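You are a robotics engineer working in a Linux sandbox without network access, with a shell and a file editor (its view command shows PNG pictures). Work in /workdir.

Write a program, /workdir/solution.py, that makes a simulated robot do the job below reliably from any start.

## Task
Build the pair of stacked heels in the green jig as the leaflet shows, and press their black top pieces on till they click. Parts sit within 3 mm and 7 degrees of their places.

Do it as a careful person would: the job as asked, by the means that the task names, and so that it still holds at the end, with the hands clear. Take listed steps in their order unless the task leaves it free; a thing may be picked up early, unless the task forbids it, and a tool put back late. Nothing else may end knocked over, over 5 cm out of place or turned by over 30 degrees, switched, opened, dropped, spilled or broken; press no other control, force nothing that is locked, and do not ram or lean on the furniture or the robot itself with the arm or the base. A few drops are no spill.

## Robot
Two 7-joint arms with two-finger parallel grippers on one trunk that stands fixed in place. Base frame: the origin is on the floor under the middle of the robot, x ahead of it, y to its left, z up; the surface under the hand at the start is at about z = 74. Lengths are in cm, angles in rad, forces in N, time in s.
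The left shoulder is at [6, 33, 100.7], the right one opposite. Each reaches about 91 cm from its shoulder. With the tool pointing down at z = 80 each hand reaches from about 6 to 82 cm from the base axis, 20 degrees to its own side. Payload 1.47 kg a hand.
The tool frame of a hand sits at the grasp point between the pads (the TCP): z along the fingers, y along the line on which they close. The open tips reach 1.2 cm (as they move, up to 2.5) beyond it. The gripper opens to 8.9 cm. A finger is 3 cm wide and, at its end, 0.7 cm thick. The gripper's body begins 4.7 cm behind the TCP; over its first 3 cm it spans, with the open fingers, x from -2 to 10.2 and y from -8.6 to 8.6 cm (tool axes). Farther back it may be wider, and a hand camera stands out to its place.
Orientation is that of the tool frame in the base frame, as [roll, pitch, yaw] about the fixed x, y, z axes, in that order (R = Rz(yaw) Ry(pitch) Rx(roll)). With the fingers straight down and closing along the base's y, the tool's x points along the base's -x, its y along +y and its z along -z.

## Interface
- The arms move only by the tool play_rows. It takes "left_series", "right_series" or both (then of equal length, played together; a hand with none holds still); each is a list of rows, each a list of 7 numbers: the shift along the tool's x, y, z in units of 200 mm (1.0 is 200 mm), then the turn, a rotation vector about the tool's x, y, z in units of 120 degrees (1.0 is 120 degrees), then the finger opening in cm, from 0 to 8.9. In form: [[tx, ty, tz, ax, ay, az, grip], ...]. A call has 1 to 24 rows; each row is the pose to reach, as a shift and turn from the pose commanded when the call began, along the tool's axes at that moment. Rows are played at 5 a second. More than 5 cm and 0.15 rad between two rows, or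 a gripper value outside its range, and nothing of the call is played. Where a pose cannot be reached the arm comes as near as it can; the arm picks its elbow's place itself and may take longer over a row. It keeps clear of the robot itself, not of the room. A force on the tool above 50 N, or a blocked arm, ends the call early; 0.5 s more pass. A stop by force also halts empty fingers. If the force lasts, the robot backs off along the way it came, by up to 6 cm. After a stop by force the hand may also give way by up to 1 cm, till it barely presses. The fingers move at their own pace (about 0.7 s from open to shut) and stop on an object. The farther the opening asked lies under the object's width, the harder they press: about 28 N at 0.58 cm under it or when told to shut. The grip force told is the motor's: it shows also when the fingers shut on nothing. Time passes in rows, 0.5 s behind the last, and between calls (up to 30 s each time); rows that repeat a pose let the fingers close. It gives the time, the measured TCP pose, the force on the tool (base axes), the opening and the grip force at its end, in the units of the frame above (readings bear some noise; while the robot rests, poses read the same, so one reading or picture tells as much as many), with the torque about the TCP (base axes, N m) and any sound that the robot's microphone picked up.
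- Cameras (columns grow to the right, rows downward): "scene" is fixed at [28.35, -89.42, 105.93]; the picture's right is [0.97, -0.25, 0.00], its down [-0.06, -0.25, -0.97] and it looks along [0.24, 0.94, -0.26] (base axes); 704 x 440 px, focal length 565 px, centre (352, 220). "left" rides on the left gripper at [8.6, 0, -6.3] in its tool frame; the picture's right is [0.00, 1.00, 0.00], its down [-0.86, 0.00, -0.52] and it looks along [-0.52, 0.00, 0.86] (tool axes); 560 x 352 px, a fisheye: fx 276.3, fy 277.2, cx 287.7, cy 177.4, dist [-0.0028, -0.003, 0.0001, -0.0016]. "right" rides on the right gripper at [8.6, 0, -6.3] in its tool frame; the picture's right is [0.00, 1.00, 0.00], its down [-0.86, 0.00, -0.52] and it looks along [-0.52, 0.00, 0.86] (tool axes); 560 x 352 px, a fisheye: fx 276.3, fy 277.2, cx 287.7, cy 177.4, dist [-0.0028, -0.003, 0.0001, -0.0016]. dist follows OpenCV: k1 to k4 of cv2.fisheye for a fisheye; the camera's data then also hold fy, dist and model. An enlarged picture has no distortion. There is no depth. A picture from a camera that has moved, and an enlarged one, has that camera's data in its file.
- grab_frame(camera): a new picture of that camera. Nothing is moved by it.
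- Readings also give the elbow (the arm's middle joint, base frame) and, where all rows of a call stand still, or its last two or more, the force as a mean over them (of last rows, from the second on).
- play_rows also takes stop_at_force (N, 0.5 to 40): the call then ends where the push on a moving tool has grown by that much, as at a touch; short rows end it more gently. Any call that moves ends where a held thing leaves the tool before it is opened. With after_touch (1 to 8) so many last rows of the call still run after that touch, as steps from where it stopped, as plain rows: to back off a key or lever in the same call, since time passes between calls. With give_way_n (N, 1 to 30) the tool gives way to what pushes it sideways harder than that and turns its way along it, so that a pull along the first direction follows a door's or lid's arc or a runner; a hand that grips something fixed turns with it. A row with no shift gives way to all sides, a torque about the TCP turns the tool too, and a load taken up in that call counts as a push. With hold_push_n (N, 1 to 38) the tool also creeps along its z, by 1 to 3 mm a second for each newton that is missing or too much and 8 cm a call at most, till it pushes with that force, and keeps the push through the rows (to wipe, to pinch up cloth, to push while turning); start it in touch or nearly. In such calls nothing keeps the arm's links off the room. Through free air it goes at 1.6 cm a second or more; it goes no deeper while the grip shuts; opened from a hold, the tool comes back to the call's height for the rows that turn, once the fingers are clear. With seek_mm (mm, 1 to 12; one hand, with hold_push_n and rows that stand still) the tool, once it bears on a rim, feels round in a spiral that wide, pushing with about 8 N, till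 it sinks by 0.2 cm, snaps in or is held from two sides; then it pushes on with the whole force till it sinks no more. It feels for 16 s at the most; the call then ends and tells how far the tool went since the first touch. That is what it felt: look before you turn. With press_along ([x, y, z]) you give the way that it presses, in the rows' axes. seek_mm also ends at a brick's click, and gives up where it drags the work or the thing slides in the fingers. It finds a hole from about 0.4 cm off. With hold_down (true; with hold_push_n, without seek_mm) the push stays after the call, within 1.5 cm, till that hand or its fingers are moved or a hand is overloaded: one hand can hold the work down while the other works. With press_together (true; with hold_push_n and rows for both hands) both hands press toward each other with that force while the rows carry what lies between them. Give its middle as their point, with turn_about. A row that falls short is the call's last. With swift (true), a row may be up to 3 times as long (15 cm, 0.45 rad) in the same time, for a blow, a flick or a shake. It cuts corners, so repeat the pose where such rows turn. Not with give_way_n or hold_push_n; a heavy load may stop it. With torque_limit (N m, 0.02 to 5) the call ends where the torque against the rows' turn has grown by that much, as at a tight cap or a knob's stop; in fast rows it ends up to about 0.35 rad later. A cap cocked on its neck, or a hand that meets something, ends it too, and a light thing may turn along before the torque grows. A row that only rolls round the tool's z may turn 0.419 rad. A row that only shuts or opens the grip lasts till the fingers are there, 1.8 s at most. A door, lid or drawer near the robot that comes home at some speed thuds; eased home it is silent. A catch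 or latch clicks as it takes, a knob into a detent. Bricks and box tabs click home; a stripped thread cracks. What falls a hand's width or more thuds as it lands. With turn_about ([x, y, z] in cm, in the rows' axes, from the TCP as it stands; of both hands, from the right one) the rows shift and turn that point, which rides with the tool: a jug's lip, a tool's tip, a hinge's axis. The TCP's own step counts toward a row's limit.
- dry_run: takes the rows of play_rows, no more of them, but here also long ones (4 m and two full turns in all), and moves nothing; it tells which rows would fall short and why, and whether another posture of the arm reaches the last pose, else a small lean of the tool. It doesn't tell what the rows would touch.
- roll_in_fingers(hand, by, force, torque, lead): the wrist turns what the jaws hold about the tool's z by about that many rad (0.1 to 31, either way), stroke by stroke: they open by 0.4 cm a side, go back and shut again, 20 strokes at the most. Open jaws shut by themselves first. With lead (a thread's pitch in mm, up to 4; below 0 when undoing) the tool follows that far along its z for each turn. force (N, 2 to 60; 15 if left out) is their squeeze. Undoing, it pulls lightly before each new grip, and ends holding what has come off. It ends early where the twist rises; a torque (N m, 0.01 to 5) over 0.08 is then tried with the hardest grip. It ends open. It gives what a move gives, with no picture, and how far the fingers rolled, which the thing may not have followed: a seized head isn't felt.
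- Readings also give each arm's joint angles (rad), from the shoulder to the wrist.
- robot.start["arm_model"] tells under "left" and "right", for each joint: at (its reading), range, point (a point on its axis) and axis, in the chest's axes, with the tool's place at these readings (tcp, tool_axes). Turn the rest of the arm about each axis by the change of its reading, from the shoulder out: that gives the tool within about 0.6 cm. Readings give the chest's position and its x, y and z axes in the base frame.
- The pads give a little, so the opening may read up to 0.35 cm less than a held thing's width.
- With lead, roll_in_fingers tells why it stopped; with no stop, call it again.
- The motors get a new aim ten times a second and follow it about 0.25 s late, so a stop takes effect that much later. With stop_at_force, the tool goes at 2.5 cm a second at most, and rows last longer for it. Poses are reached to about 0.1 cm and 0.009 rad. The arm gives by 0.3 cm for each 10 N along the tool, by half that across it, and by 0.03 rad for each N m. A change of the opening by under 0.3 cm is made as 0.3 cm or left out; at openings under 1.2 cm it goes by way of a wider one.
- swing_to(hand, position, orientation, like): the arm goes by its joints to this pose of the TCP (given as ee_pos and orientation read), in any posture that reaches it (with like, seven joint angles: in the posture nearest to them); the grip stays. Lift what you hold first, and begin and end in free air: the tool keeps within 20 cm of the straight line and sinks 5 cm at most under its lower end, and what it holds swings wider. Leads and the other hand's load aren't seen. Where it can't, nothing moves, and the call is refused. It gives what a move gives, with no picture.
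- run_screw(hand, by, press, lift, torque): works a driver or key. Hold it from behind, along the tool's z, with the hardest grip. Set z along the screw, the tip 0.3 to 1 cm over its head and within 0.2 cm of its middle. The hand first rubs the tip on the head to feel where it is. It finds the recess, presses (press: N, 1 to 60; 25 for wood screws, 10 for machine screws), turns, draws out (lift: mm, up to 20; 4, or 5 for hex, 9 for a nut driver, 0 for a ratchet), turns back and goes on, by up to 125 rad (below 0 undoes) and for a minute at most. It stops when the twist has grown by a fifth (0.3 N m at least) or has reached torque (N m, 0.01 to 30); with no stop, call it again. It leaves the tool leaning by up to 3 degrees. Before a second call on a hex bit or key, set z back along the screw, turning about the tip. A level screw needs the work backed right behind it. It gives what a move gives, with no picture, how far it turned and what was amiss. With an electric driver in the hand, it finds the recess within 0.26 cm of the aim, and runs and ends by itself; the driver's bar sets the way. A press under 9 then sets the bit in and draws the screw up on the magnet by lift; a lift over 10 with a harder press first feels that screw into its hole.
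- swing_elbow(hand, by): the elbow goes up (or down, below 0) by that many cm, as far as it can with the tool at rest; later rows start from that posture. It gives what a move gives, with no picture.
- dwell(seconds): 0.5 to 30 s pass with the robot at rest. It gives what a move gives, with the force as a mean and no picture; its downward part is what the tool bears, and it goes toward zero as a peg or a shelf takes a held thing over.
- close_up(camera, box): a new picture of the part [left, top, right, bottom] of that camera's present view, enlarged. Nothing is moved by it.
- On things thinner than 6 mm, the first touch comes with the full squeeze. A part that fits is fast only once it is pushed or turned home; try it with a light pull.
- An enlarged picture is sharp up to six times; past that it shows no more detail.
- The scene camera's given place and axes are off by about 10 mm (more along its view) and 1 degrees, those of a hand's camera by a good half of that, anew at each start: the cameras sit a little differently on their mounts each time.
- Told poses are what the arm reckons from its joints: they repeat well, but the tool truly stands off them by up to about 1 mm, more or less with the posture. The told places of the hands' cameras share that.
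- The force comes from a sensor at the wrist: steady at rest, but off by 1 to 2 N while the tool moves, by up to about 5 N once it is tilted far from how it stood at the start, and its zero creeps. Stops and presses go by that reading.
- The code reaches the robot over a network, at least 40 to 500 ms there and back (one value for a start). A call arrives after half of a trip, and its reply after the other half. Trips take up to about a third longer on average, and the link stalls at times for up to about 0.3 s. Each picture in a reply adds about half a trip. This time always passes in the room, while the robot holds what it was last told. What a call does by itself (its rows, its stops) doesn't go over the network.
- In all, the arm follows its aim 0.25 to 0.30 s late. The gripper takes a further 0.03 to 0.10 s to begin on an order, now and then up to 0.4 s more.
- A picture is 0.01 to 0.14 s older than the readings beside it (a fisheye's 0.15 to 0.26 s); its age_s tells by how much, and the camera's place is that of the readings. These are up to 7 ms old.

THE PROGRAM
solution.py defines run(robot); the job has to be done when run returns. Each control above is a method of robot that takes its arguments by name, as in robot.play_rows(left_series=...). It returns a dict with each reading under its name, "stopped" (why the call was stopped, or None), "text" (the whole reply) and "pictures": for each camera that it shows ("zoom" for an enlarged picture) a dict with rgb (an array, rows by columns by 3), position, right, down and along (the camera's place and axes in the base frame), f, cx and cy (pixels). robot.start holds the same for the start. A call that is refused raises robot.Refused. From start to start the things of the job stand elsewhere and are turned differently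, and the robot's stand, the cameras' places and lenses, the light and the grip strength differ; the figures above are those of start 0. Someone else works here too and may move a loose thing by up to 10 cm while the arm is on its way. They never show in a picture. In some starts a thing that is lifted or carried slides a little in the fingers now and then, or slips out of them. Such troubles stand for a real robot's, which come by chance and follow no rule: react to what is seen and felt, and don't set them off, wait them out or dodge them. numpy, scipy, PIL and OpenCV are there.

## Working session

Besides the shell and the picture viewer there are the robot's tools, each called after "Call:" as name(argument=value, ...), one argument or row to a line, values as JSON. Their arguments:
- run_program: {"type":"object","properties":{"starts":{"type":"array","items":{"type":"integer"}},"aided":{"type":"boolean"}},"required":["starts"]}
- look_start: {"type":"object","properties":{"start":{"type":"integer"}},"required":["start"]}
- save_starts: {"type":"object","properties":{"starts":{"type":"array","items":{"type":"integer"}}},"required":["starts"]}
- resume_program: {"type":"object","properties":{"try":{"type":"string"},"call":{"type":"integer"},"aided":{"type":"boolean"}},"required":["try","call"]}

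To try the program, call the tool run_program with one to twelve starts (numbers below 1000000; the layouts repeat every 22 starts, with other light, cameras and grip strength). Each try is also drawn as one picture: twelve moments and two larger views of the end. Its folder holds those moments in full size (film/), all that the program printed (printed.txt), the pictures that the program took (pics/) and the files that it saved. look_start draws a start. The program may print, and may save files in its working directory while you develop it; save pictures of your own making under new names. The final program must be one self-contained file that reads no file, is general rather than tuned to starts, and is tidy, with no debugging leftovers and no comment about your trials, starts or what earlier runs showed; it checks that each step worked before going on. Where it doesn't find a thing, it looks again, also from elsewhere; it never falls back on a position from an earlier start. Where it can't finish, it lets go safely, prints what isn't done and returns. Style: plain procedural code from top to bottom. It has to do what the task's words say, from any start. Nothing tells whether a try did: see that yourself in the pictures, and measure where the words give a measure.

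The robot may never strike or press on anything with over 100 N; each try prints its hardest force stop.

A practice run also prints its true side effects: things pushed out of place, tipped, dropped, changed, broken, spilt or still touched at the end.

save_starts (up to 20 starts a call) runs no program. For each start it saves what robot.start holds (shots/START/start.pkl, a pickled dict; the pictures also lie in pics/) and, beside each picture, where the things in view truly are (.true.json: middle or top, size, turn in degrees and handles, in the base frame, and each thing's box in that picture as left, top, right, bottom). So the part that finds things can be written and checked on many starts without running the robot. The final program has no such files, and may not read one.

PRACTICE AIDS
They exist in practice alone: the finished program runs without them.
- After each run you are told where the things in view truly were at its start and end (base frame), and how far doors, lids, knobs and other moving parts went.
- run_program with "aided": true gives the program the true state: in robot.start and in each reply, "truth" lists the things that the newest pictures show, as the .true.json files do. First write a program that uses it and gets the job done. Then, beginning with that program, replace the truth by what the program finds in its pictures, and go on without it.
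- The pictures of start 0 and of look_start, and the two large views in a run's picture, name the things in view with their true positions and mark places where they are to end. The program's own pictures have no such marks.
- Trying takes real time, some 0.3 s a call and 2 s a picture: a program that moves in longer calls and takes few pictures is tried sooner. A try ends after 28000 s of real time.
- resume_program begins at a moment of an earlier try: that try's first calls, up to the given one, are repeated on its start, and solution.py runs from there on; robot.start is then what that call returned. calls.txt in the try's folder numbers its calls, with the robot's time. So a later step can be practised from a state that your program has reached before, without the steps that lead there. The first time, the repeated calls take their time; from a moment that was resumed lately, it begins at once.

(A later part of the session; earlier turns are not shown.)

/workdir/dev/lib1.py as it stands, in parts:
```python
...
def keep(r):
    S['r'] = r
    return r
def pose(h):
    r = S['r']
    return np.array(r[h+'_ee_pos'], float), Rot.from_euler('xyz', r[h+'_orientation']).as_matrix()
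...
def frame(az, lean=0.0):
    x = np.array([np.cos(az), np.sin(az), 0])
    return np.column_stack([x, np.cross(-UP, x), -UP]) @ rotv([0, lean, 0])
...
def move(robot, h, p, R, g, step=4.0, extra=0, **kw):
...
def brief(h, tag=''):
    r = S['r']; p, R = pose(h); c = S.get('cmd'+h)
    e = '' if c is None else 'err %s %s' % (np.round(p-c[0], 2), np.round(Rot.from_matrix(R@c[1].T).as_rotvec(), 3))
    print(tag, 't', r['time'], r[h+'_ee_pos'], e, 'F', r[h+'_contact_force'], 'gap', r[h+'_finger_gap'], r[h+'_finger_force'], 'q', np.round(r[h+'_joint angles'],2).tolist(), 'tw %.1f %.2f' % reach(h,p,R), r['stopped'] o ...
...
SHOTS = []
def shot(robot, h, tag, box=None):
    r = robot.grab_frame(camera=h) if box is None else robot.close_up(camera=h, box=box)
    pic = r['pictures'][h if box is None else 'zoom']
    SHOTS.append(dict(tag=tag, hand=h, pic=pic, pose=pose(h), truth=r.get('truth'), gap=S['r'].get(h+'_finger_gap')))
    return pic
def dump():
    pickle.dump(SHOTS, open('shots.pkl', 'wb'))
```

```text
truly, at the start (base frame, cm): heel seat middle [56.2, 8.7, 74.7], turned 83.0 degrees; heel dowel middle [67.6, 20.2, 76.9], turned -117.0 degrees; heel dowel middle [65.3, 15.7, 76.9], turned -117.0 degrees; heel lift middle [47.8, 32.4, 74.5], turned -59.0 degrees; heel lift middle [72.6, -8.2, 74.5], turned 165.0 degrees; heel lift middle [45.8, 9.4, 74.5], turned -11.0 degrees; heel seat middle [73.2, -30.3, 74.7], turned -17.0 degrees; heel dowel middle [81.2, -31.2, 76.9], turned -89.0 degrees; heel dowel middle [81.3, -36.2, 76.9], turned -89.0 degrees; heel lift middle [45.1, -21.6, 74.5], turned -13.0 degrees; heel lift middle [69.5, -44.7, 74.5], turned 153.0 degrees; heel lift middle [37.8, -43.9, 74.5], turned -110.0 degrees; top piece middle [42.6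, -7.1, 74.5], turned 34.0 degrees; top piece middle [53.5, -31.5, 74.5], turned -173.0 degrees; dowel holder middle [81.3, -33.7, 75.0], turned -89.0 degrees; dowel holder middle [66.4, 17.9, 75.0], turned -117.0 degrees
truly, at the end (base frame, cm): heel seat middle [56.2, 8.7, 74.7], turned 83.0 degrees; heel dowel middle [67.6, 20.2, 76.9], turned -117.0 degrees; heel dowel middle [65.3, 15.7, 76.9], turned -117.0 degrees; heel lift middle [47.8, 32.4, 74.5], turned -59.0 degrees; heel lift middle [72.6, -8.2, 74.5], turned 165.0 degrees; heel lift middle [45.8, 9.4, 74.5], turned -11.0 degrees; heel seat middle [73.2, -30.3, 74.7], turned -17.0 degrees; heel dowel middle [81.2, -31.2, 76.9], turned -89.0 degrees; heel dowel middle [81.3, -36.2, 76.9], turned -89.0 degrees; heel lift middle [45.1, -21.6, 74.5], turned -13.0 degrees; heel lift middle [69.5, -44.7, 74.5], turned 153.0 degrees; heel lift middle [37.8, -43.9, 74.5], turned -110.0 degrees; top piece middle [42.6, -7.1, 74.5], turned 34.0 degrees; top piece middle [53.5, -31.5, 74.5], turned -173.0 degrees
survey t 5.5 [40.82, 40.03, 102.09] err [-0.05  0.03 -0.08] [ 0.001 -0.004 -0.004] F [-0.3, -0.2, 0.3] gap 8.89 0.0 q [-0.22, -0.84, -0.04, 2.77, 0.16, 0.69, -0.35] tw 25.0 -0.23  
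survey t 8.2 [40.85, 11.95, 102.15] err [-0.02 -0.05 -0.02] [ 0.001 -0.003  0.003] F [-0.1, 0.0, 0.4] gap 8.89 0.1 q [-0.12, -0.74, 0.72, 2.57, 0.27, 0.7, 0.4] tw 30.6 0.61  
survey t 10.9 [67.87, 12.04, 102.22] err [-0.    0.04  0.05] [0.001 0.    0.001] F [-0.3, -0.2, 0.3] gap 8.89 0.0 q [-0.45, 0.42, 0.97, 1.71, -0.8, 0.8, 0.86] tw 50.5 0.37  
survey t 13.6 [67.82, 40.0, 102.19] err [-0.05  0.    0.02] [0.001 0.    0.   ] F [-0.4, 0.1, 0.2] gap 8.89 0.1 q [-1.24, 0.35, 1.21, 1.91, -0.48, 0.6, 0.19] tw 47.0 -0.13  
park t 16.1 [39.98, 45.03, 102.01] err [-0.02  0.03  0.01] [ 0.    -0.009  0.   ] F [-0.2, -0.1, 0.0] gap 8.89 0.1 q [-2.39, 0.68, 2.3, 2.26, -0.5, 1.4, 0.13] tw 38.3 -0.34  
survey t 21.6 [40.89, -39.99, 102.13] err [ 0.02  0.01 -0.04] [-0.001 -0.002 -0.001] F [1.0, -0.1, -0.1] gap 8.89 0.0 q [0.13, -0.89, -0.36, 2.76, -0.29, 0.71, -0.01] tw 25.1 0.22  
survey t 24.2 [40.86, -11.99, 102.16] err [-0.01  0.01 -0.01] [-0.001 -0.002  0.001] F [0.7, 0.0, 0.0] gap 8.89 0.1 q [0.25, -0.6, 0.38, 2.57, -0.15, 0.69, 0.71] tw 30.6 -0.60  
survey t 26.7 [67.94, -11.98, 102.14] err [ 0.07  0.02 -0.03] [-0.001  0.     0.001] F [0.6, 0.1, 0.1] gap 8.89 0.0 q [0.06, 0.28, 0.35, 1.74, -0.46, 0.67, 0.66] tw 50.6 -0.37  
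survey t 29.4 [67.84, -39.96, 102.2] err [-0.03  0.04  0.03] [ 0.    -0.002  0.002] F [0.7, 0.0, 0.2] gap 8.89 0.0 q [-0.37, 0.14, 0.26, 1.93, 0.06, 0.54, -0.17] tw 47.0 0.13  
park t 32.1 [39.96, -44.95, 101.99] err [-0.04  0.05 -0.01] [ 0.002 -0.002 -0.002] F [0.0, -0.3, 0.1] gap 8.89 0.1 q [-0.46, -0.4, 0.1, 2.28, 0.04, 1.26, -0.38] tw 38.5 0.34

start 10: the program ran to its end; ended at 36 s after 18 calls; force stops 0; side effects: none; picture: runs/004_start10/film.png
truly, at the start (base frame, cm): heel seat middle [56.1, 26.5, 74.7], turned 110.0 degrees; heel dowel middle [74.2, 24.6, 76.9], turned -127.0 degrees; heel dowel middle [71.2, 20.6, 76.9], turned -127.0 degrees; heel lift middle [39.7, 36.4, 74.5], turned -103.0 degrees; heel lift middle [37.6, 6.4, 74.5], turned 169.0 degrees; heel lift middle [55.6, 46.2, 74.5], turned 99.0 degrees; heel seat middle [44.9, -7.3, 74.7], turned -27.0 degrees; heel dowel middle [66.8, -18.0, 76.9], turned -78.0 degrees; heel dowel middle [67.8, -22.9, 76.9], turned -78.0 degrees; heel lift middle [55.0, -22.0, 74.5], turned -66.0 degrees; heel lift middle [74.6, -3.8, 74.5], turned 155.0 degrees; heel lift middle [69.9, -32.6, 74.5], turned -91.0 degrees; top piece middle [43.8, 23.2, 74.5], turned 174.0 degrees; top piece middle [76.8, -21.1, 74.5], turned -111.0 degrees; dowel holder middle [72.7, 22.6, 75.0], turned -127.0 degrees
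truly, at the end (base frame, cm): heel seat middle [56.1, 26.5, 74.7], turned 110.0 degrees; heel dowel middle [74.2, 24.6, 76.9], turned -127.0 degrees; heel dowel middle [71.2, 20.6, 76.9], turned -127.0 degrees; heel lift middle [39.7, 36.4, 74.5], turned -103.0 degrees; heel lift middle [37.6, 6.4, 74.5], turned 169.0 degrees; heel lift middle [55.6, 46.2, 74.5], turned 99.0 degrees; heel seat middle [44.9, -7.3, 74.7], turned -27.0 degrees; heel dowel middle [66.8, -18.0, 76.9], turned -78.0 degrees; heel dowel middle [67.8, -22.9, 76.9], turned -78.0 degrees; heel lift middle [55.0, -22.0, 74.5], turned -66.0 degrees; heel lift middle [74.6, -3.8, 74.5], turned 155.0 degrees; heel lift middle [69.9, -32.6, 74.5], turned -91.0 degrees; top piece middle [43.8, 23.2, 74.5], turned 174.0 degrees; top piece middle [76.8, -21.1, 74.5], turned -111.0 degrees
survey t 5.5 [40.86, 39.98, 102.14] err [-0.01 -0.02 -0.03] [ 0.001  0.003 -0.003] F [-0.2, -0.6, 0.3] gap 8.89 0.1 q [0.14, -0.89, -0.36, 2.75, -0.29, 0.72, -0.01] tw 25.2 -0.23  
survey t 8.3 [40.88, 11.94, 102.17] err [ 0.01 -0.06 -0.  ] [-0.001  0.002 -0.002] F [0.2, -0.1, 0.2] gap 8.89 0.1 q [0.28, -0.59, 0.36, 2.57, -0.17, 0.69, 0.73] tw 30.7 0.60  
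survey t 11.2 [67.87, 12.1, 102.21] err [-0.    0.1   0.04] [-0.001  0.002 -0.002] F [0.1, -0.2, 0.4] gap 8.89 0.0 q [0.09, 0.27, 0.31, 1.75, -0.44, 0.67, 0.65] tw 50.5 0.37  
survey t 14.1 [67.82, 40.06, 102.15] err [-0.05  0.06 -0.02] [-0.001  0.002 -0.003] F [0.1, -0.3, 0.5] gap 8.89 0.2 q [-0.34, 0.14, 0.22, 1.92, 0.07, 0.54, -0.18] tw 47.0 -0.13  
park t 16.8 [39.95, 44.98, 101.94] err [-0.05 -0.02 -0.06] [-0.004 -0.003  0.002] F [0.1, -0.3, 0.5] gap 8.89 0.1 q [-0.42, -0.4, 0.07, 2.28, 0.03, 1.26, -0.37] tw 38.4 -0.34  
survey t 22.4 [40.83, -40.01, 102.16] err [-0.04 -0.01 -0.01] [0.001 0.    0.004] F [0.1, -0.1, 0.1] gap 8.89 0.0 q [0.02, -0.86, -0.26, 2.76, -0.14, 0.7, -0.13] tw 25.1 0.23  
survey t 25.9 [40.84, -12.03, 102.24] err [-0.03 -0.03  0.07] [0.001 0.    0.002] F [-0.2, 0.4, -0.1] gap 8.89 0.1 q [0.12, -0.63, 0.5, 2.57, -0.02, 0.68, 0.61] tw 30.6 -0.60  
survey t 29.5 [67.8, -11.95, 102.2] err [-0.07  0.05  0.03] [0.001 0.    0.002] F [0.1, 0.5, -0.2] gap 8.89 0.0 q [-0.1, 0.3, 0.53, 1.74, -0.54, 0.7, 0.71] tw 50.4 -0.37  
survey t 32.2 [67.81, -40.0, 102.17] err [-0.06  0.   -0.  ] [0.001 0.    0.001] F [0.2, 0.1, -0.2] gap 8.89 0.0 q [-0.56, 0.15, 0.46, 1.93, 0.0, 0.54, -0.13] tw 47.0 0.13  
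park t 35.8 [40.03, -45.03, 102.09] err [ 0.03 -0.03  0.09] [ 0.001 -0.002  0.002] F [-0.1, 0.1, -0.1] gap 8.89 0.0 q [-0.73, -0.42, 0.33, 2.27, 0.14, 1.27, -0.47] tw 38.6 0.34

start 11: the program ran to its end; ended at 34 s after 18 calls; force stops 0; side effects: none; picture: runs/004_start11/film.png
truly, at the start (base frame, cm): heel seat middle [72.0, 21.0, 74.7], turned -101.0 degrees; heel dowel middle [60.6, 9.8, 76.9], turned -84.0 degrees; heel dowel middle [61.1, 4.8, 76.9], turned -84.0 degrees; heel lift middle [73.0, 3.7, 74.5], turned 155.0 degrees; heel lift middle [48.4, 7.2, 74.5], turned -150.0 degrees; heel lift middle [42.4, -11.9, 74.5], turned 72.0 degrees; heel seat middle [33.2, -24.5, 74.7], turned 55.0 degrees; heel dowel middle [74.4, -36.7, 76.9], turned -122.0 degrees; heel dowel middle [71.8, -40.9, 76.9], turned -122.0 degrees; heel lift middle [47.2, -21.1, 74.5], turned 112.0 degrees; heel lift middle [37.5, -44.3, 74.5], turned 162.0 degrees; heel lift middle [63.7, -51.5, 74.5], turned 36.0 degrees; top piece middle [47.2, 30.8, 74.5], turned 124.0 degrees; top piece middle [46.0, -35.2, 74.5], turned 103.0 degrees; dowel holder middle [60.8, 7.3, 75.0], turned -84.0 degrees
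truly, at the end (base frame, cm): heel seat middle [72.0, 21.0, 74.7], turned -101.0 degrees; heel dowel middle [60.6, 9.8, 76.9], turned -84.0 degrees; heel dowel middle [61.1, 4.8, 76.9], turned -84.0 degrees; heel lift middle [73.0, 3.7, 74.5], turned 155.0 degrees; heel lift middle [48.4, 7.2, 74.5], turned -150.0 degrees; heel lift middle [42.4, -11.9, 74.5], turned 72.0 degrees; heel seat middle [33.2, -24.5, 74.7], turned 55.0 degrees; heel dowel middle [71.8, -40.9, 76.9], turned -122.0 degrees; heel lift middle [47.2, -21.1, 74.5], turned 112.0 degrees; heel lift middle [37.5, -44.3, 74.5], turned 162.0 degrees; heel lift middle [63.7, -51.5, 74.5], turned 36.0 degrees; top piece middle [47.2, 30.8, 74.5], turned 124.0 degrees; top piece middle [46.0, -35.2, 74.5], turned 103.0 degrees; dowel holder middle [73.1, -38.8, 75.0], turned -122.0 degrees
survey t 5.5 [40.88, 40.05, 102.13] err [ 0.01  0.05 -0.04] [ 0.    -0.006  0.   ] F [-0.1, 0.0, 0.5] gap 8.88 0.0 q [-0.22, -0.84, -0.03, 2.76, 0.17, 0.69, -0.35] tw 25.0 -0.23  
survey t 8.2 [40.81, 11.96, 102.11] err [-0.06 -0.04 -0.06] [-0.    -0.004 -0.002] F [0.1, 0.2, 0.4] gap 8.88 0.0 q [-0.12, -0.74, 0.71, 2.57, 0.27, 0.7, 0.4] tw 30.5 0.60  
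survey t 10.9 [67.89, 12.08, 102.17] err [ 0.02  0.08 -0.  ] [0.001 0.    0.001] F [-0.1, 0.1, 0.4] gap 8.88 0.0 q [-0.47, 0.44, 1.0, 1.71, -0.82, 0.81, 0.87] tw 50.5 0.37  
survey t 14.3 [67.87, 39.95, 102.18] err [-0.   -0.05  0.01] [ 0.001 -0.002  0.001] F [0.0, 0.1, 0.4] gap 8.88 0.0 q [-1.24, 0.36, 1.22, 1.91, -0.49, 0.6, 0.2] tw 47.0 -0.13  
park t 17.8 [40.04, 45.05, 102.0] err [0.04 0.05 0.  ] [-0.002 -0.005  0.002] F [0.0, 0.2, -0.2] gap 8.88 0.0 q [-2.38, 0.68, 2.29, 2.25, -0.5, 1.4, 0.13] tw 38.5 -0.34  
survey t 23.3 [40.88, -40.02, 102.12] err [ 0.01 -0.02 -0.05] [-0.001 -0.004 -0.003] F [0.2, -0.1, -0.2] gap 8.88 0.0 q [0.09, -0.88, -0.32, 2.76, -0.24, 0.7, -0.04] tw 25.0 0.22  
survey t 25.9 [40.85, -11.96, 102.17] err [-0.02  0.04 -0.  ] [-0.001 -0.004 -0.001] F [0.3, -0.1, -0.2] gap 8.88 0.0 q [0.23, -0.6, 0.4, 2.57, -0.13, 0.69, 0.7] tw 30.6 -0.60  
survey t 28.7 [67.88, -12.02, 102.12] err [ 0.01 -0.02 -0.05] [-0.001 -0.004 -0.001] F [0.0, 0.0, -0.1] gap 8.88 0.0 q [0.03, 0.28, 0.38, 1.74, -0.48, 0.67, 0.68] tw 50.4 -0.37  
survey t 31.6 [67.89, -40.01, 102.2] err [ 0.02 -0.01  0.03] [-0.001 -0.004 -0.001] F [0.4, -0.1, -0.3] gap 8.88 0.1 q [-0.41, 0.14, 0.3, 1.93, 0.04, 0.53, -0.16] tw 47.0 0.13  
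park t 34.2 [40.01, -45.01, 101.97] err [ 0.01 -0.01 -0.03] [ 0.    -0.002  0.002] F [0.3, 0.4, -0.1] gap 8.88 0.0 q [-0.49, -0.4, 0.13, 2.28, 0.05, 1.26, -0.39] tw 38.5 0.34
```

```bash
ls /workdir/runs
```

```text
002_start0
003_start0
004_start0
004_start1
004_start10
004_start11
004_start2
004_start3
004_start4
004_start5
004_start6
004_start7
004_start8
004_start9
```

```bash
cd /workdir && ls runs/004_start8 && cat > dev/view1.py <<'EOF'
import pickle, numpy as np, cv2, sys
from PIL import Image
def project(pic, P):
    R = np.column_stack([pic['right'], pic['down'], pic['along']])
    c = (P - pic['position']) @ R
    if pic.get('model') == 'fisheye':
        r = np.hypot(c[...,0], c[...,1]) + 1e-9; th = np.arctan2(r, c[...,2]); k = pic['dist']; t2 = th*th
        s = th*(1+t2*(k[0]+t2*(k[1]+t2*(k[2]+t2*k[3]))))/r
    else: s = 1/c[...,2]
    return np.stack([pic['cx']+pic['f']*s*c[...,0], pic['cy']+pic.get('fy', pic['f'])*s*c[...,1]], -1)
if __name__ == '__main__':
    sh = pickle.load(open('runs/004_start8/shots.pkl','rb'))
    Image.fromarray(np.vstack([np.hstack([s['pic']['rgb'] for s in sh[i*2:i*2+2]]) for i in (0,1,3)])).save('/tmp/a.png')
    outs=[]
    for st in range(12):
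        sh = pickle.load(open(f'runs/004_start{st}/shots.pkl','rb'))
        X, Y = np.meshgrid(np.arange(108, 22, -0.3), np.arange(66, -72, -0.3), indexing='ij')
        P = np.stack([X, Y, X*0+74.5], -1)
        best = np.full(X.shape, 1e9); out = np.zeros(X.shape+(3,), np.uint8)
        for s in sh:
            uv = project(s['pic'], P).astype(np.float32)
            im = cv2.remap(s['pic']['rgb'], uv[...,0], uv[...,1], cv2.INTER_LINEAR)
            d = np.linalg.norm(P - s['pic']['position'], axis=-1) + 100*((uv[...,1]>232)&((uv[...,0]<200)|(uv[...,0]>375))) + 200*((uv[...,1]>350)|(uv[...,1]<1))
            out[d<best] = im[d<best]; best = np.minimum(best, d)
        outs.append(out)
    Image.fromarray(np.vstack([np.hstack(outs[i*3:i*3+3]) for i in range(4)])).save('/tmp/b.png')
EOF
python3 dev/view1.py
```

```text
calls.txt
film
film.png
pics
printed.txt
shots.pkl
solution.py
```

View /tmp/a.png

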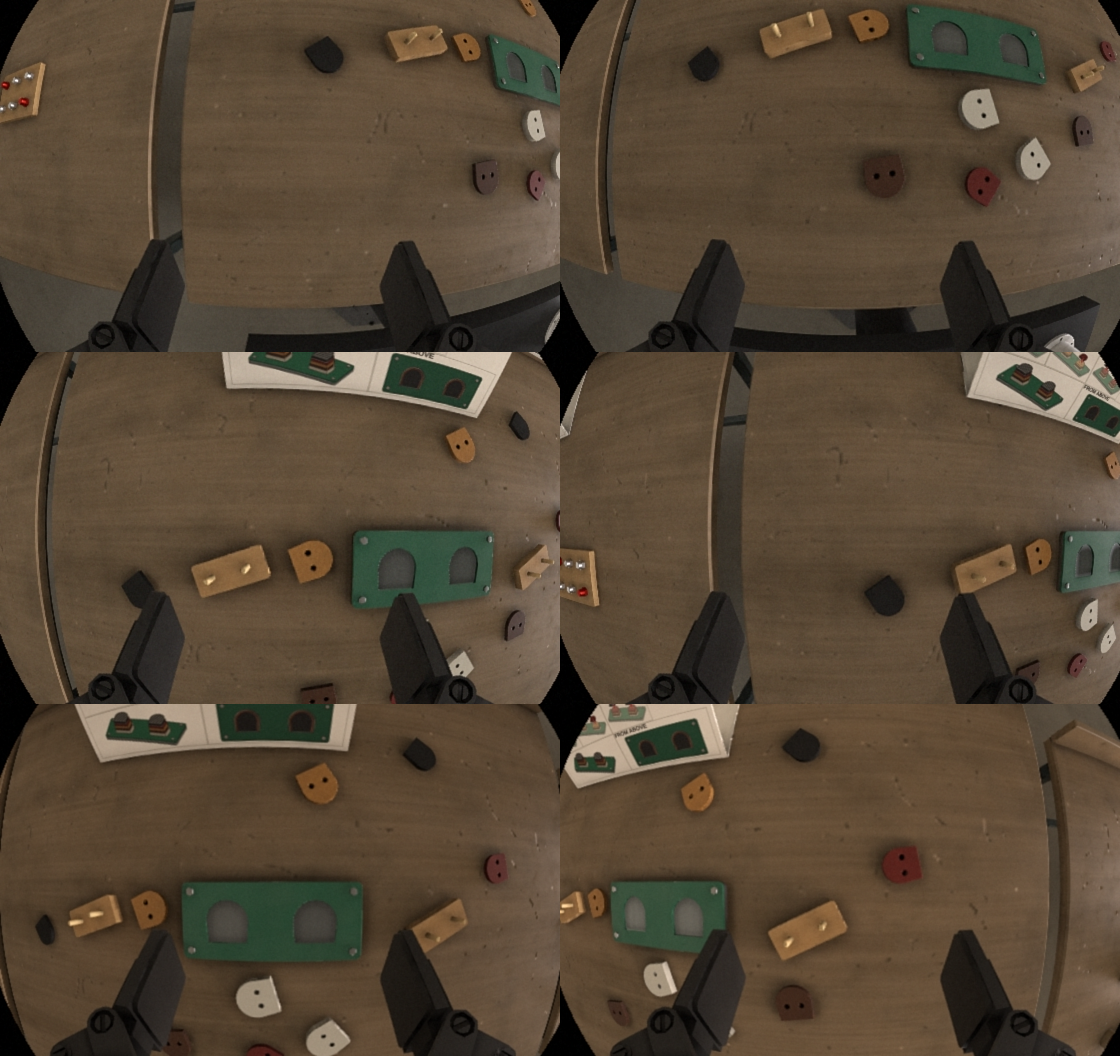

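View /tmp/b.png

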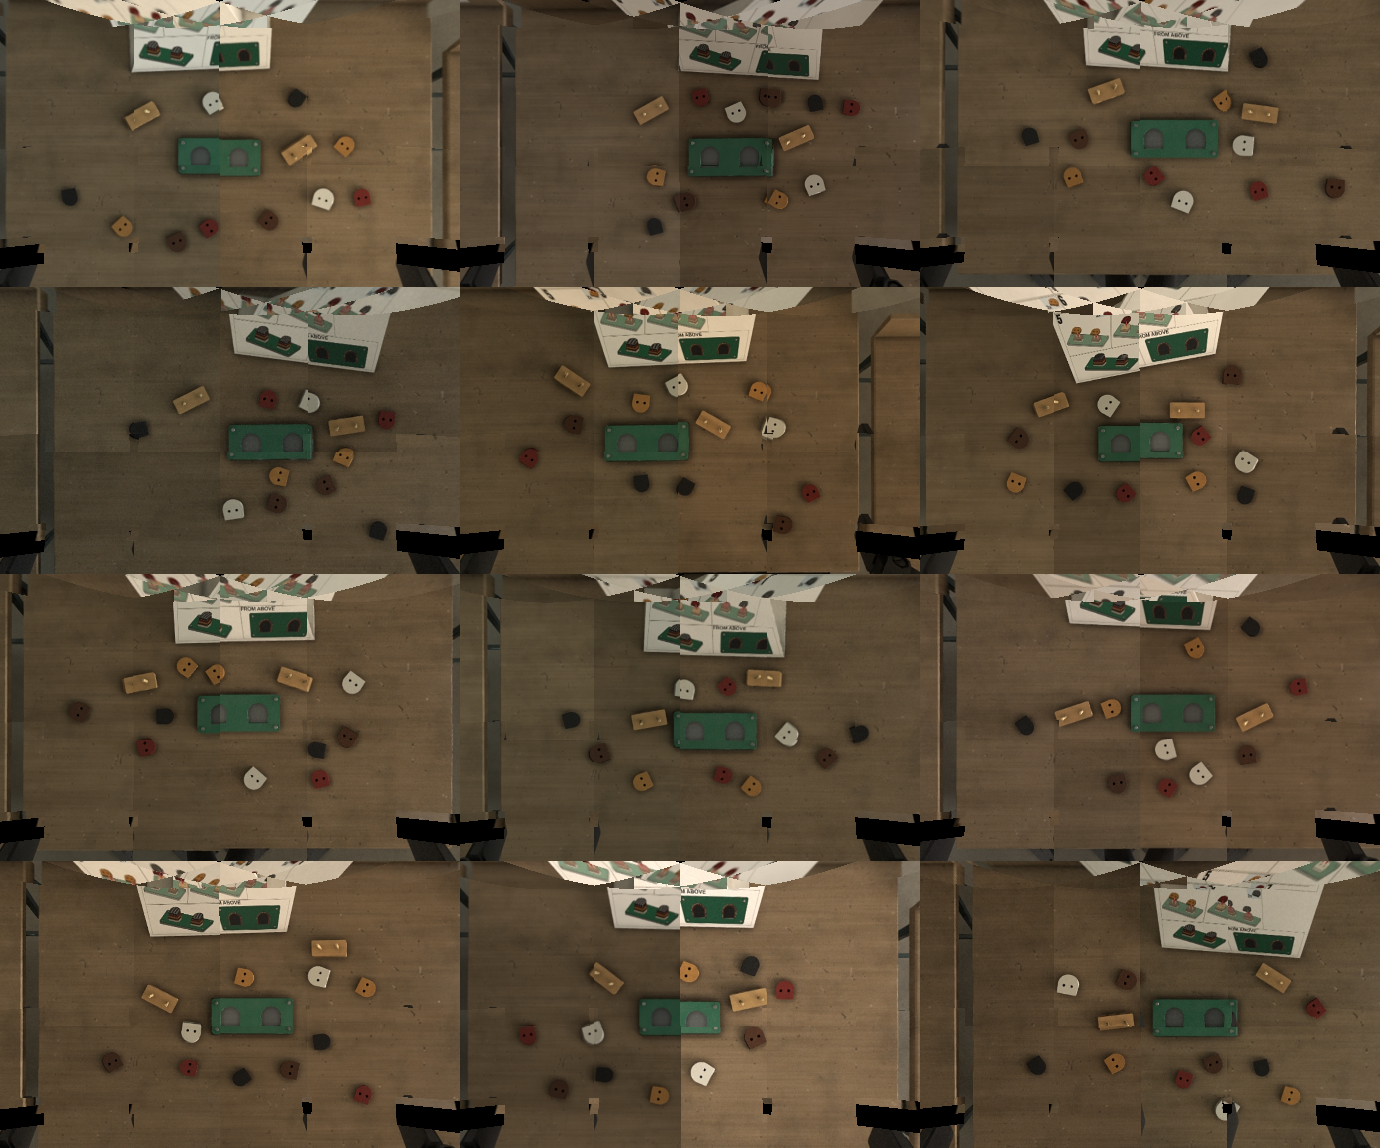

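```bash
cd /workdir/dev && sed -i 's/^    print(tag, .t., r\[.time.\], r\[h+._ee_pos.\], e,/    log(tag, "t", r["time"], r[h+"_ee_pos"], e,/' lib1.py && cat >> lib1.py <<'EOF'
def log(*a):
    with open('log.txt', 'a') as f: print(*a, file=f)
def aim(target, az, lean, dist):
    R = frame(az, lean)
    c = np.array(target, float) - dist * (R @ [-0.5168, 0, 0.8561])
    return c - R @ [8.6, 0, -6.3], R
def proj(pic, P):
    c = (P - pic['position']) @ np.column_stack([pic['right'], pic['down'], pic['along']])
    return np.array([pic['cx']+pic['f']*c[0]/c[2], pic['cy']+pic['f']*c[1]/c[2]])
EOF
cat > e3.py <<'EOF'
def run(robot):
    keep(robot.start)
    h = 'right'; D = np.radians
    move(robot, 'left', [40, 45, 102], frame(0), 8.9)
    B = lambda w: [288-w, 177-w, 288+w, 177+w]
    for az, lean, dist, y in ((-120, 0, 17, -4), (-60, 0, 26, 2), (0, 25, 26, 2), (0, 0, 16, -4), (30, 25, 16, -4), (80, 0, 26, 2), (120, 0, 17, -4), (175, 0, 26, 2), (175, 0, 17, -4)):
        move(robot, h, *aim([61, y, 75], D(az), D(lean), dist), 8.9, extra=2); brief(h, 'jig')
        shot(robot, h, 'jig', B(150 if dist > 20 else 120))
    for name, P in (('seat', [49, -31.6, 75]), ('brown', [42, -15.3, 75]), ('red', [49.3, -43.2, 75]), ('tan', [64.8, -38.1, 75]), ('holder', [63.6, -24.1, 77])):
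        for az, lean in ((130, 0), (0, 25), (-110, 0)):
            move(robot, h, *aim(P, D(az), D(lean), 16.5), 8.9, extra=2); brief(h, name)
            shot(robot, h, name, B(75 if name != 'holder' else 110))
    for az, lean in ((40, 15), (0, 25), (-30, 15)):
        move(robot, h, *aim([78.8, -23.6, 75], D(az), D(lean), 16.5), 8.9, extra=2); brief(h, 'top')
        shot(robot, h, 'top', B(75))
    sc = robot.start['pictures']['scene']
    for az, g in ((90, 8.9), (90, 6.2), (90, 1.6), (0, 1.6)):
        P = np.array([42, -45, 88.])
        move(robot, h, P, frame(D(az)), g, extra=5); brief(h, 'side')
        u, v = proj(sc, P + [0, 0, 6])
        r = robot.close_up(camera='scene', box=[int(u-170), int(v-110), int(u+170), int(v+110)])
        SHOTS.append(dict(tag='side', pic=r['pictures']['zoom'], pose=pose(h), gap=g))
    dump()
EOF
cat lib1.py e3.py > ../solution.py
```

```text
(no output)
```

Call:
run_program(
  starts=[22],
  aided=true,
)

```text
start 22: the program ran to its end; ended at 131 s after 67 calls; force stops 0; side effects: none; picture: runs/005_start22/film.png
truly, at the start (base frame, cm): heel seat middle [77.3, 2.4, 74.7], turned -59.0 degrees; heel dowel middle [71.9, 25.6, 76.9], turned -61.0 degrees; heel dowel middle [74.3, 21.2, 76.9], turned -61.0 degrees; heel lift middle [35.1, 12.8, 74.5], turned 114.0 degrees; heel lift middle [39.7, 29.0, 74.5], turned 135.0 degrees; heel lift middle [39.7, 3.1, 74.5], turned -145.0 degrees; heel seat middle [49.0, -31.6, 74.7], turned -109.0 degrees; heel dowel middle [62.2, -22.0, 76.9], turned -57.0 degrees; heel dowel middle [65.0, -26.1, 76.9], turned -57.0 degrees; heel lift middle [42.0, -15.3, 74.5], turned 136.0 degrees; heel lift middle [64.8, -38.1, 74.5], turned -131.0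 degrees; heel lift middle [49.3, -43.2, 74.5], turned -79.0 degrees; top piece middle [48.7, 45.1, 74.5], turned 101.0 degrees; top piece middle [78.8, -23.6, 74.5], turned 53.0 degrees; wax tin middle [27.5, -95.0, 75.8], turned -98.0 degrees
truly, at the end (base frame, cm): heel seat middle [77.3, 2.4, 74.7], turned -59.0 degrees; heel dowel middle [71.9, 25.6, 76.9], turned -61.0 degrees; heel dowel middle [74.3, 21.2, 76.9], turned -61.0 degrees; heel lift middle [35.1, 12.8, 74.5], turned 114.0 degrees; heel lift middle [39.7, 29.0, 74.5], turned 135.0 degrees; heel lift middle [39.7, 3.1, 74.5], turned -145.0 degrees; heel seat middle [49.0, -31.6, 74.7], turned -109.0 degrees; heel dowel middle [62.2, -22.0, 76.9], turned -57.0 degrees; heel dowel middle [65.0, -26.1, 76.9], turned -57.0 degrees; heel lift middle [42.0, -15.3, 74.5], turned 136.0 degrees; heel lift middle [64.8, -38.1, 74.5], turned -131.0 degrees; heel lift middle [49.3, -43.2, 74.5], turned -79.0 degrees; top piece middle [48.7, 45.1, 74.5], turned 101.0 degrees; top piece middle [78.8, -23.6, 74.5], turned 53.0 degrees; dowel holder middle [63.6, -24.1, 75.0], turned -57.0 degrees
```

```bash
cd /workdir && grep -n -i -E "short|stopp" runs/005_start22/log.txt | cut -c1-300; python3 - <<'EOF'
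import pickle, numpy as np
from PIL import Image
sh=pickle.load(open('runs/005_start22/shots.pkl','rb'))
print([(i,s['tag'],s['pic']['rgb'].shape[:2], s['pic']['f']) for i,s in enumerate(sh)][::3])
W=Image.new('RGB',(1408,880))
for i,s in enumerate(sh[-4:]): W.paste(Image.fromarray(np.clip((s['pic']['rgb']/255.)**0.6*255,0,255).astype('uint8')),(704*(i%2),440*(i//2)))
W.save('/tmp/a.png')
W=Image.new('RGB',(1400,700))
for i,k in enumerate([2,4,6,9,10,13,22,25]): W.paste(Image.fromarray(sh[k]['pic']['rgb']).resize((350,350)),(350*(i%4),350*(i//4)))
W.save('/tmp/b.png')
for s in sh[-4:]: print(s['pose'][0], s['pic']['position'], s['pic']['f'], s['pic']['cx'], s['pic']['cy'])
EOF
```

```text
[(0, 'jig', (560, 560), 560.4), (3, 'jig', (560, 560), 560.4), (6, 'jig', (560, 560), 560.4), (9, 'seat', (560, 560), 979.5), (12, 'brown', (560, 560), 979.5), (15, 'red', (560, 560), 979.5), (18, 'tan', (560, 560), 979.5), (21, 'holder', (560, 560), 626.5), (24, 'top', (560, 560), 979.5), (27, 'side', (440, 704), 1208.9), (30, 'side', (440, 704), 1208.9)]
[ 42.03 -44.96  87.99] [  38.16 -110.67  109.05] 1208.9 424.0 256.0
[ 42.03 -44.96  87.99] [  38.16 -110.67  109.05] 1208.9 424.0 256.0
[ 42.03 -44.96  87.99] [  38.16 -110.67  109.05] 1208.9 424.0 256.0
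[ 42.04 -44.92  88.02] [  38.16 -110.67  109.05] 1208.9 424.0 256.0
```

View /tmp/a.png

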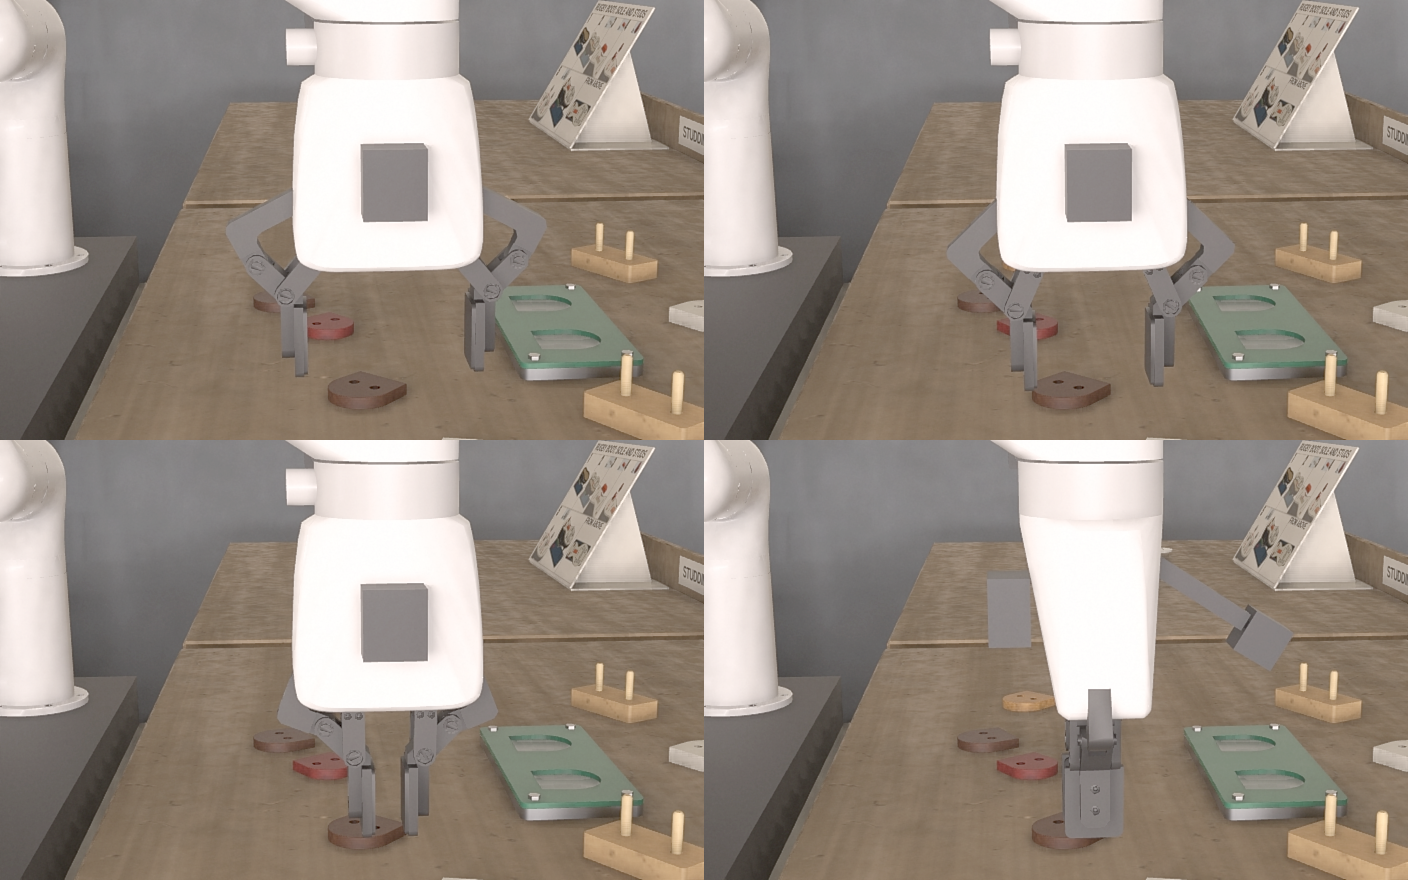

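View /tmp/b.png

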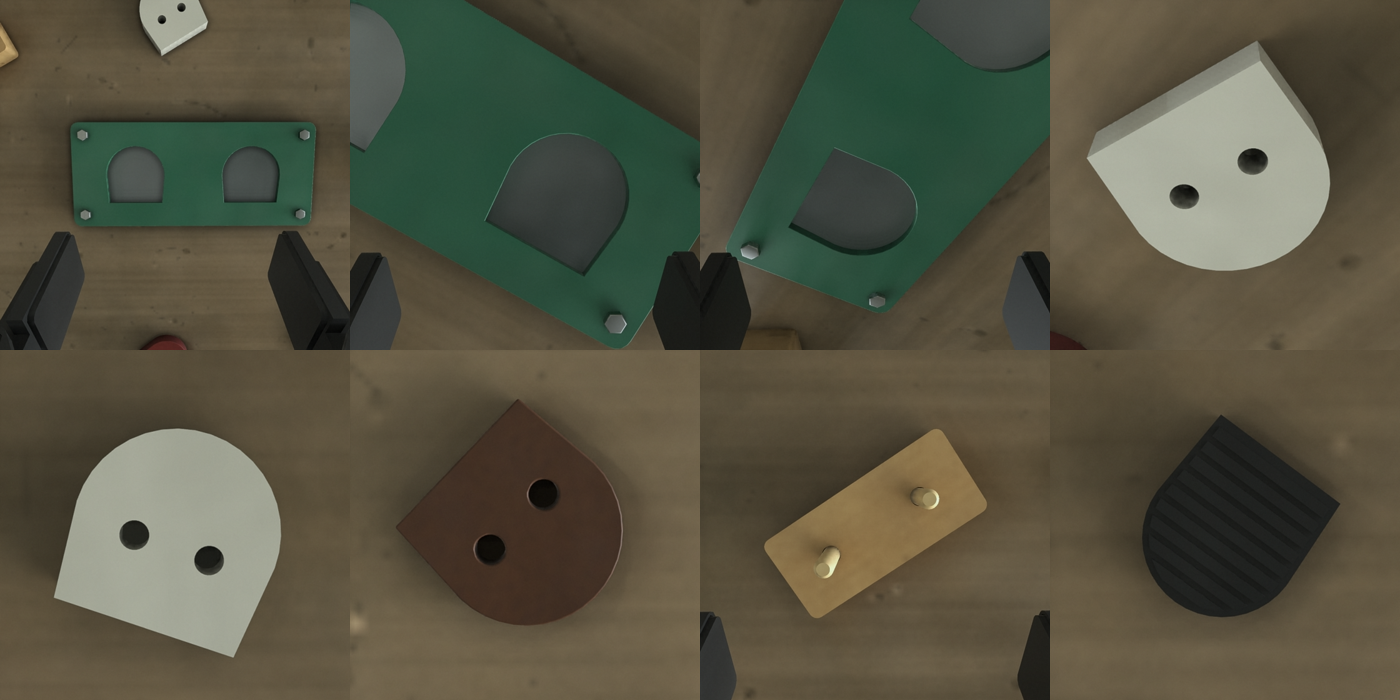

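```bash
cd /workdir && cat > dev/geo1.py <<'EOF'
import pickle, numpy as np, cv2, sys
sys.path.insert(0,'dev')
from view1 import project
from PIL import Image
from scipy.optimize import least_squares
sh=pickle.load(open('runs/005_start22/shots.pkl','rb'))
def rect(pic, c, yaw, z, half=4, res=0.0125):
    g=np.arange(-half,half,res); U,V=np.meshgrid(g,-g)
    cs,sn=np.cos(yaw),np.sin(yaw)
    P=np.stack([c[0]+cs*U-sn*V, c[1]+sn*U+cs*V, U*0+z],-1)
    uv=project(pic,P).astype(np.float32)-0.5
    return cv2.remap(pic['rgb'],uv[...,0],uv[...,1],cv2.INTER_CUBIC)
ims=[]
for k,c,yaw,z in ((10,(49,-31.6),-109,75.5),(13,(42,-15.3),136,75),(25,(78.8,-23.6),53,75),(3,(61,-4),-90,75.5)):
    im=rect(sh[k]['pic'],c,np.radians(yaw),z)
    im=np.clip((im/255.)**0.6*255,0,255).astype('uint8')
    for i in range(0,640,80):
        im[i,::4]=255; im[::4,i]=255
    ims.append(im)
Image.fromarray(np.vstack([np.hstack(ims[:2]),np.hstack(ims[2:])])).save('/tmp/a.png')
EOF
python3 dev/geo1.py
```

```text
(no output)
```

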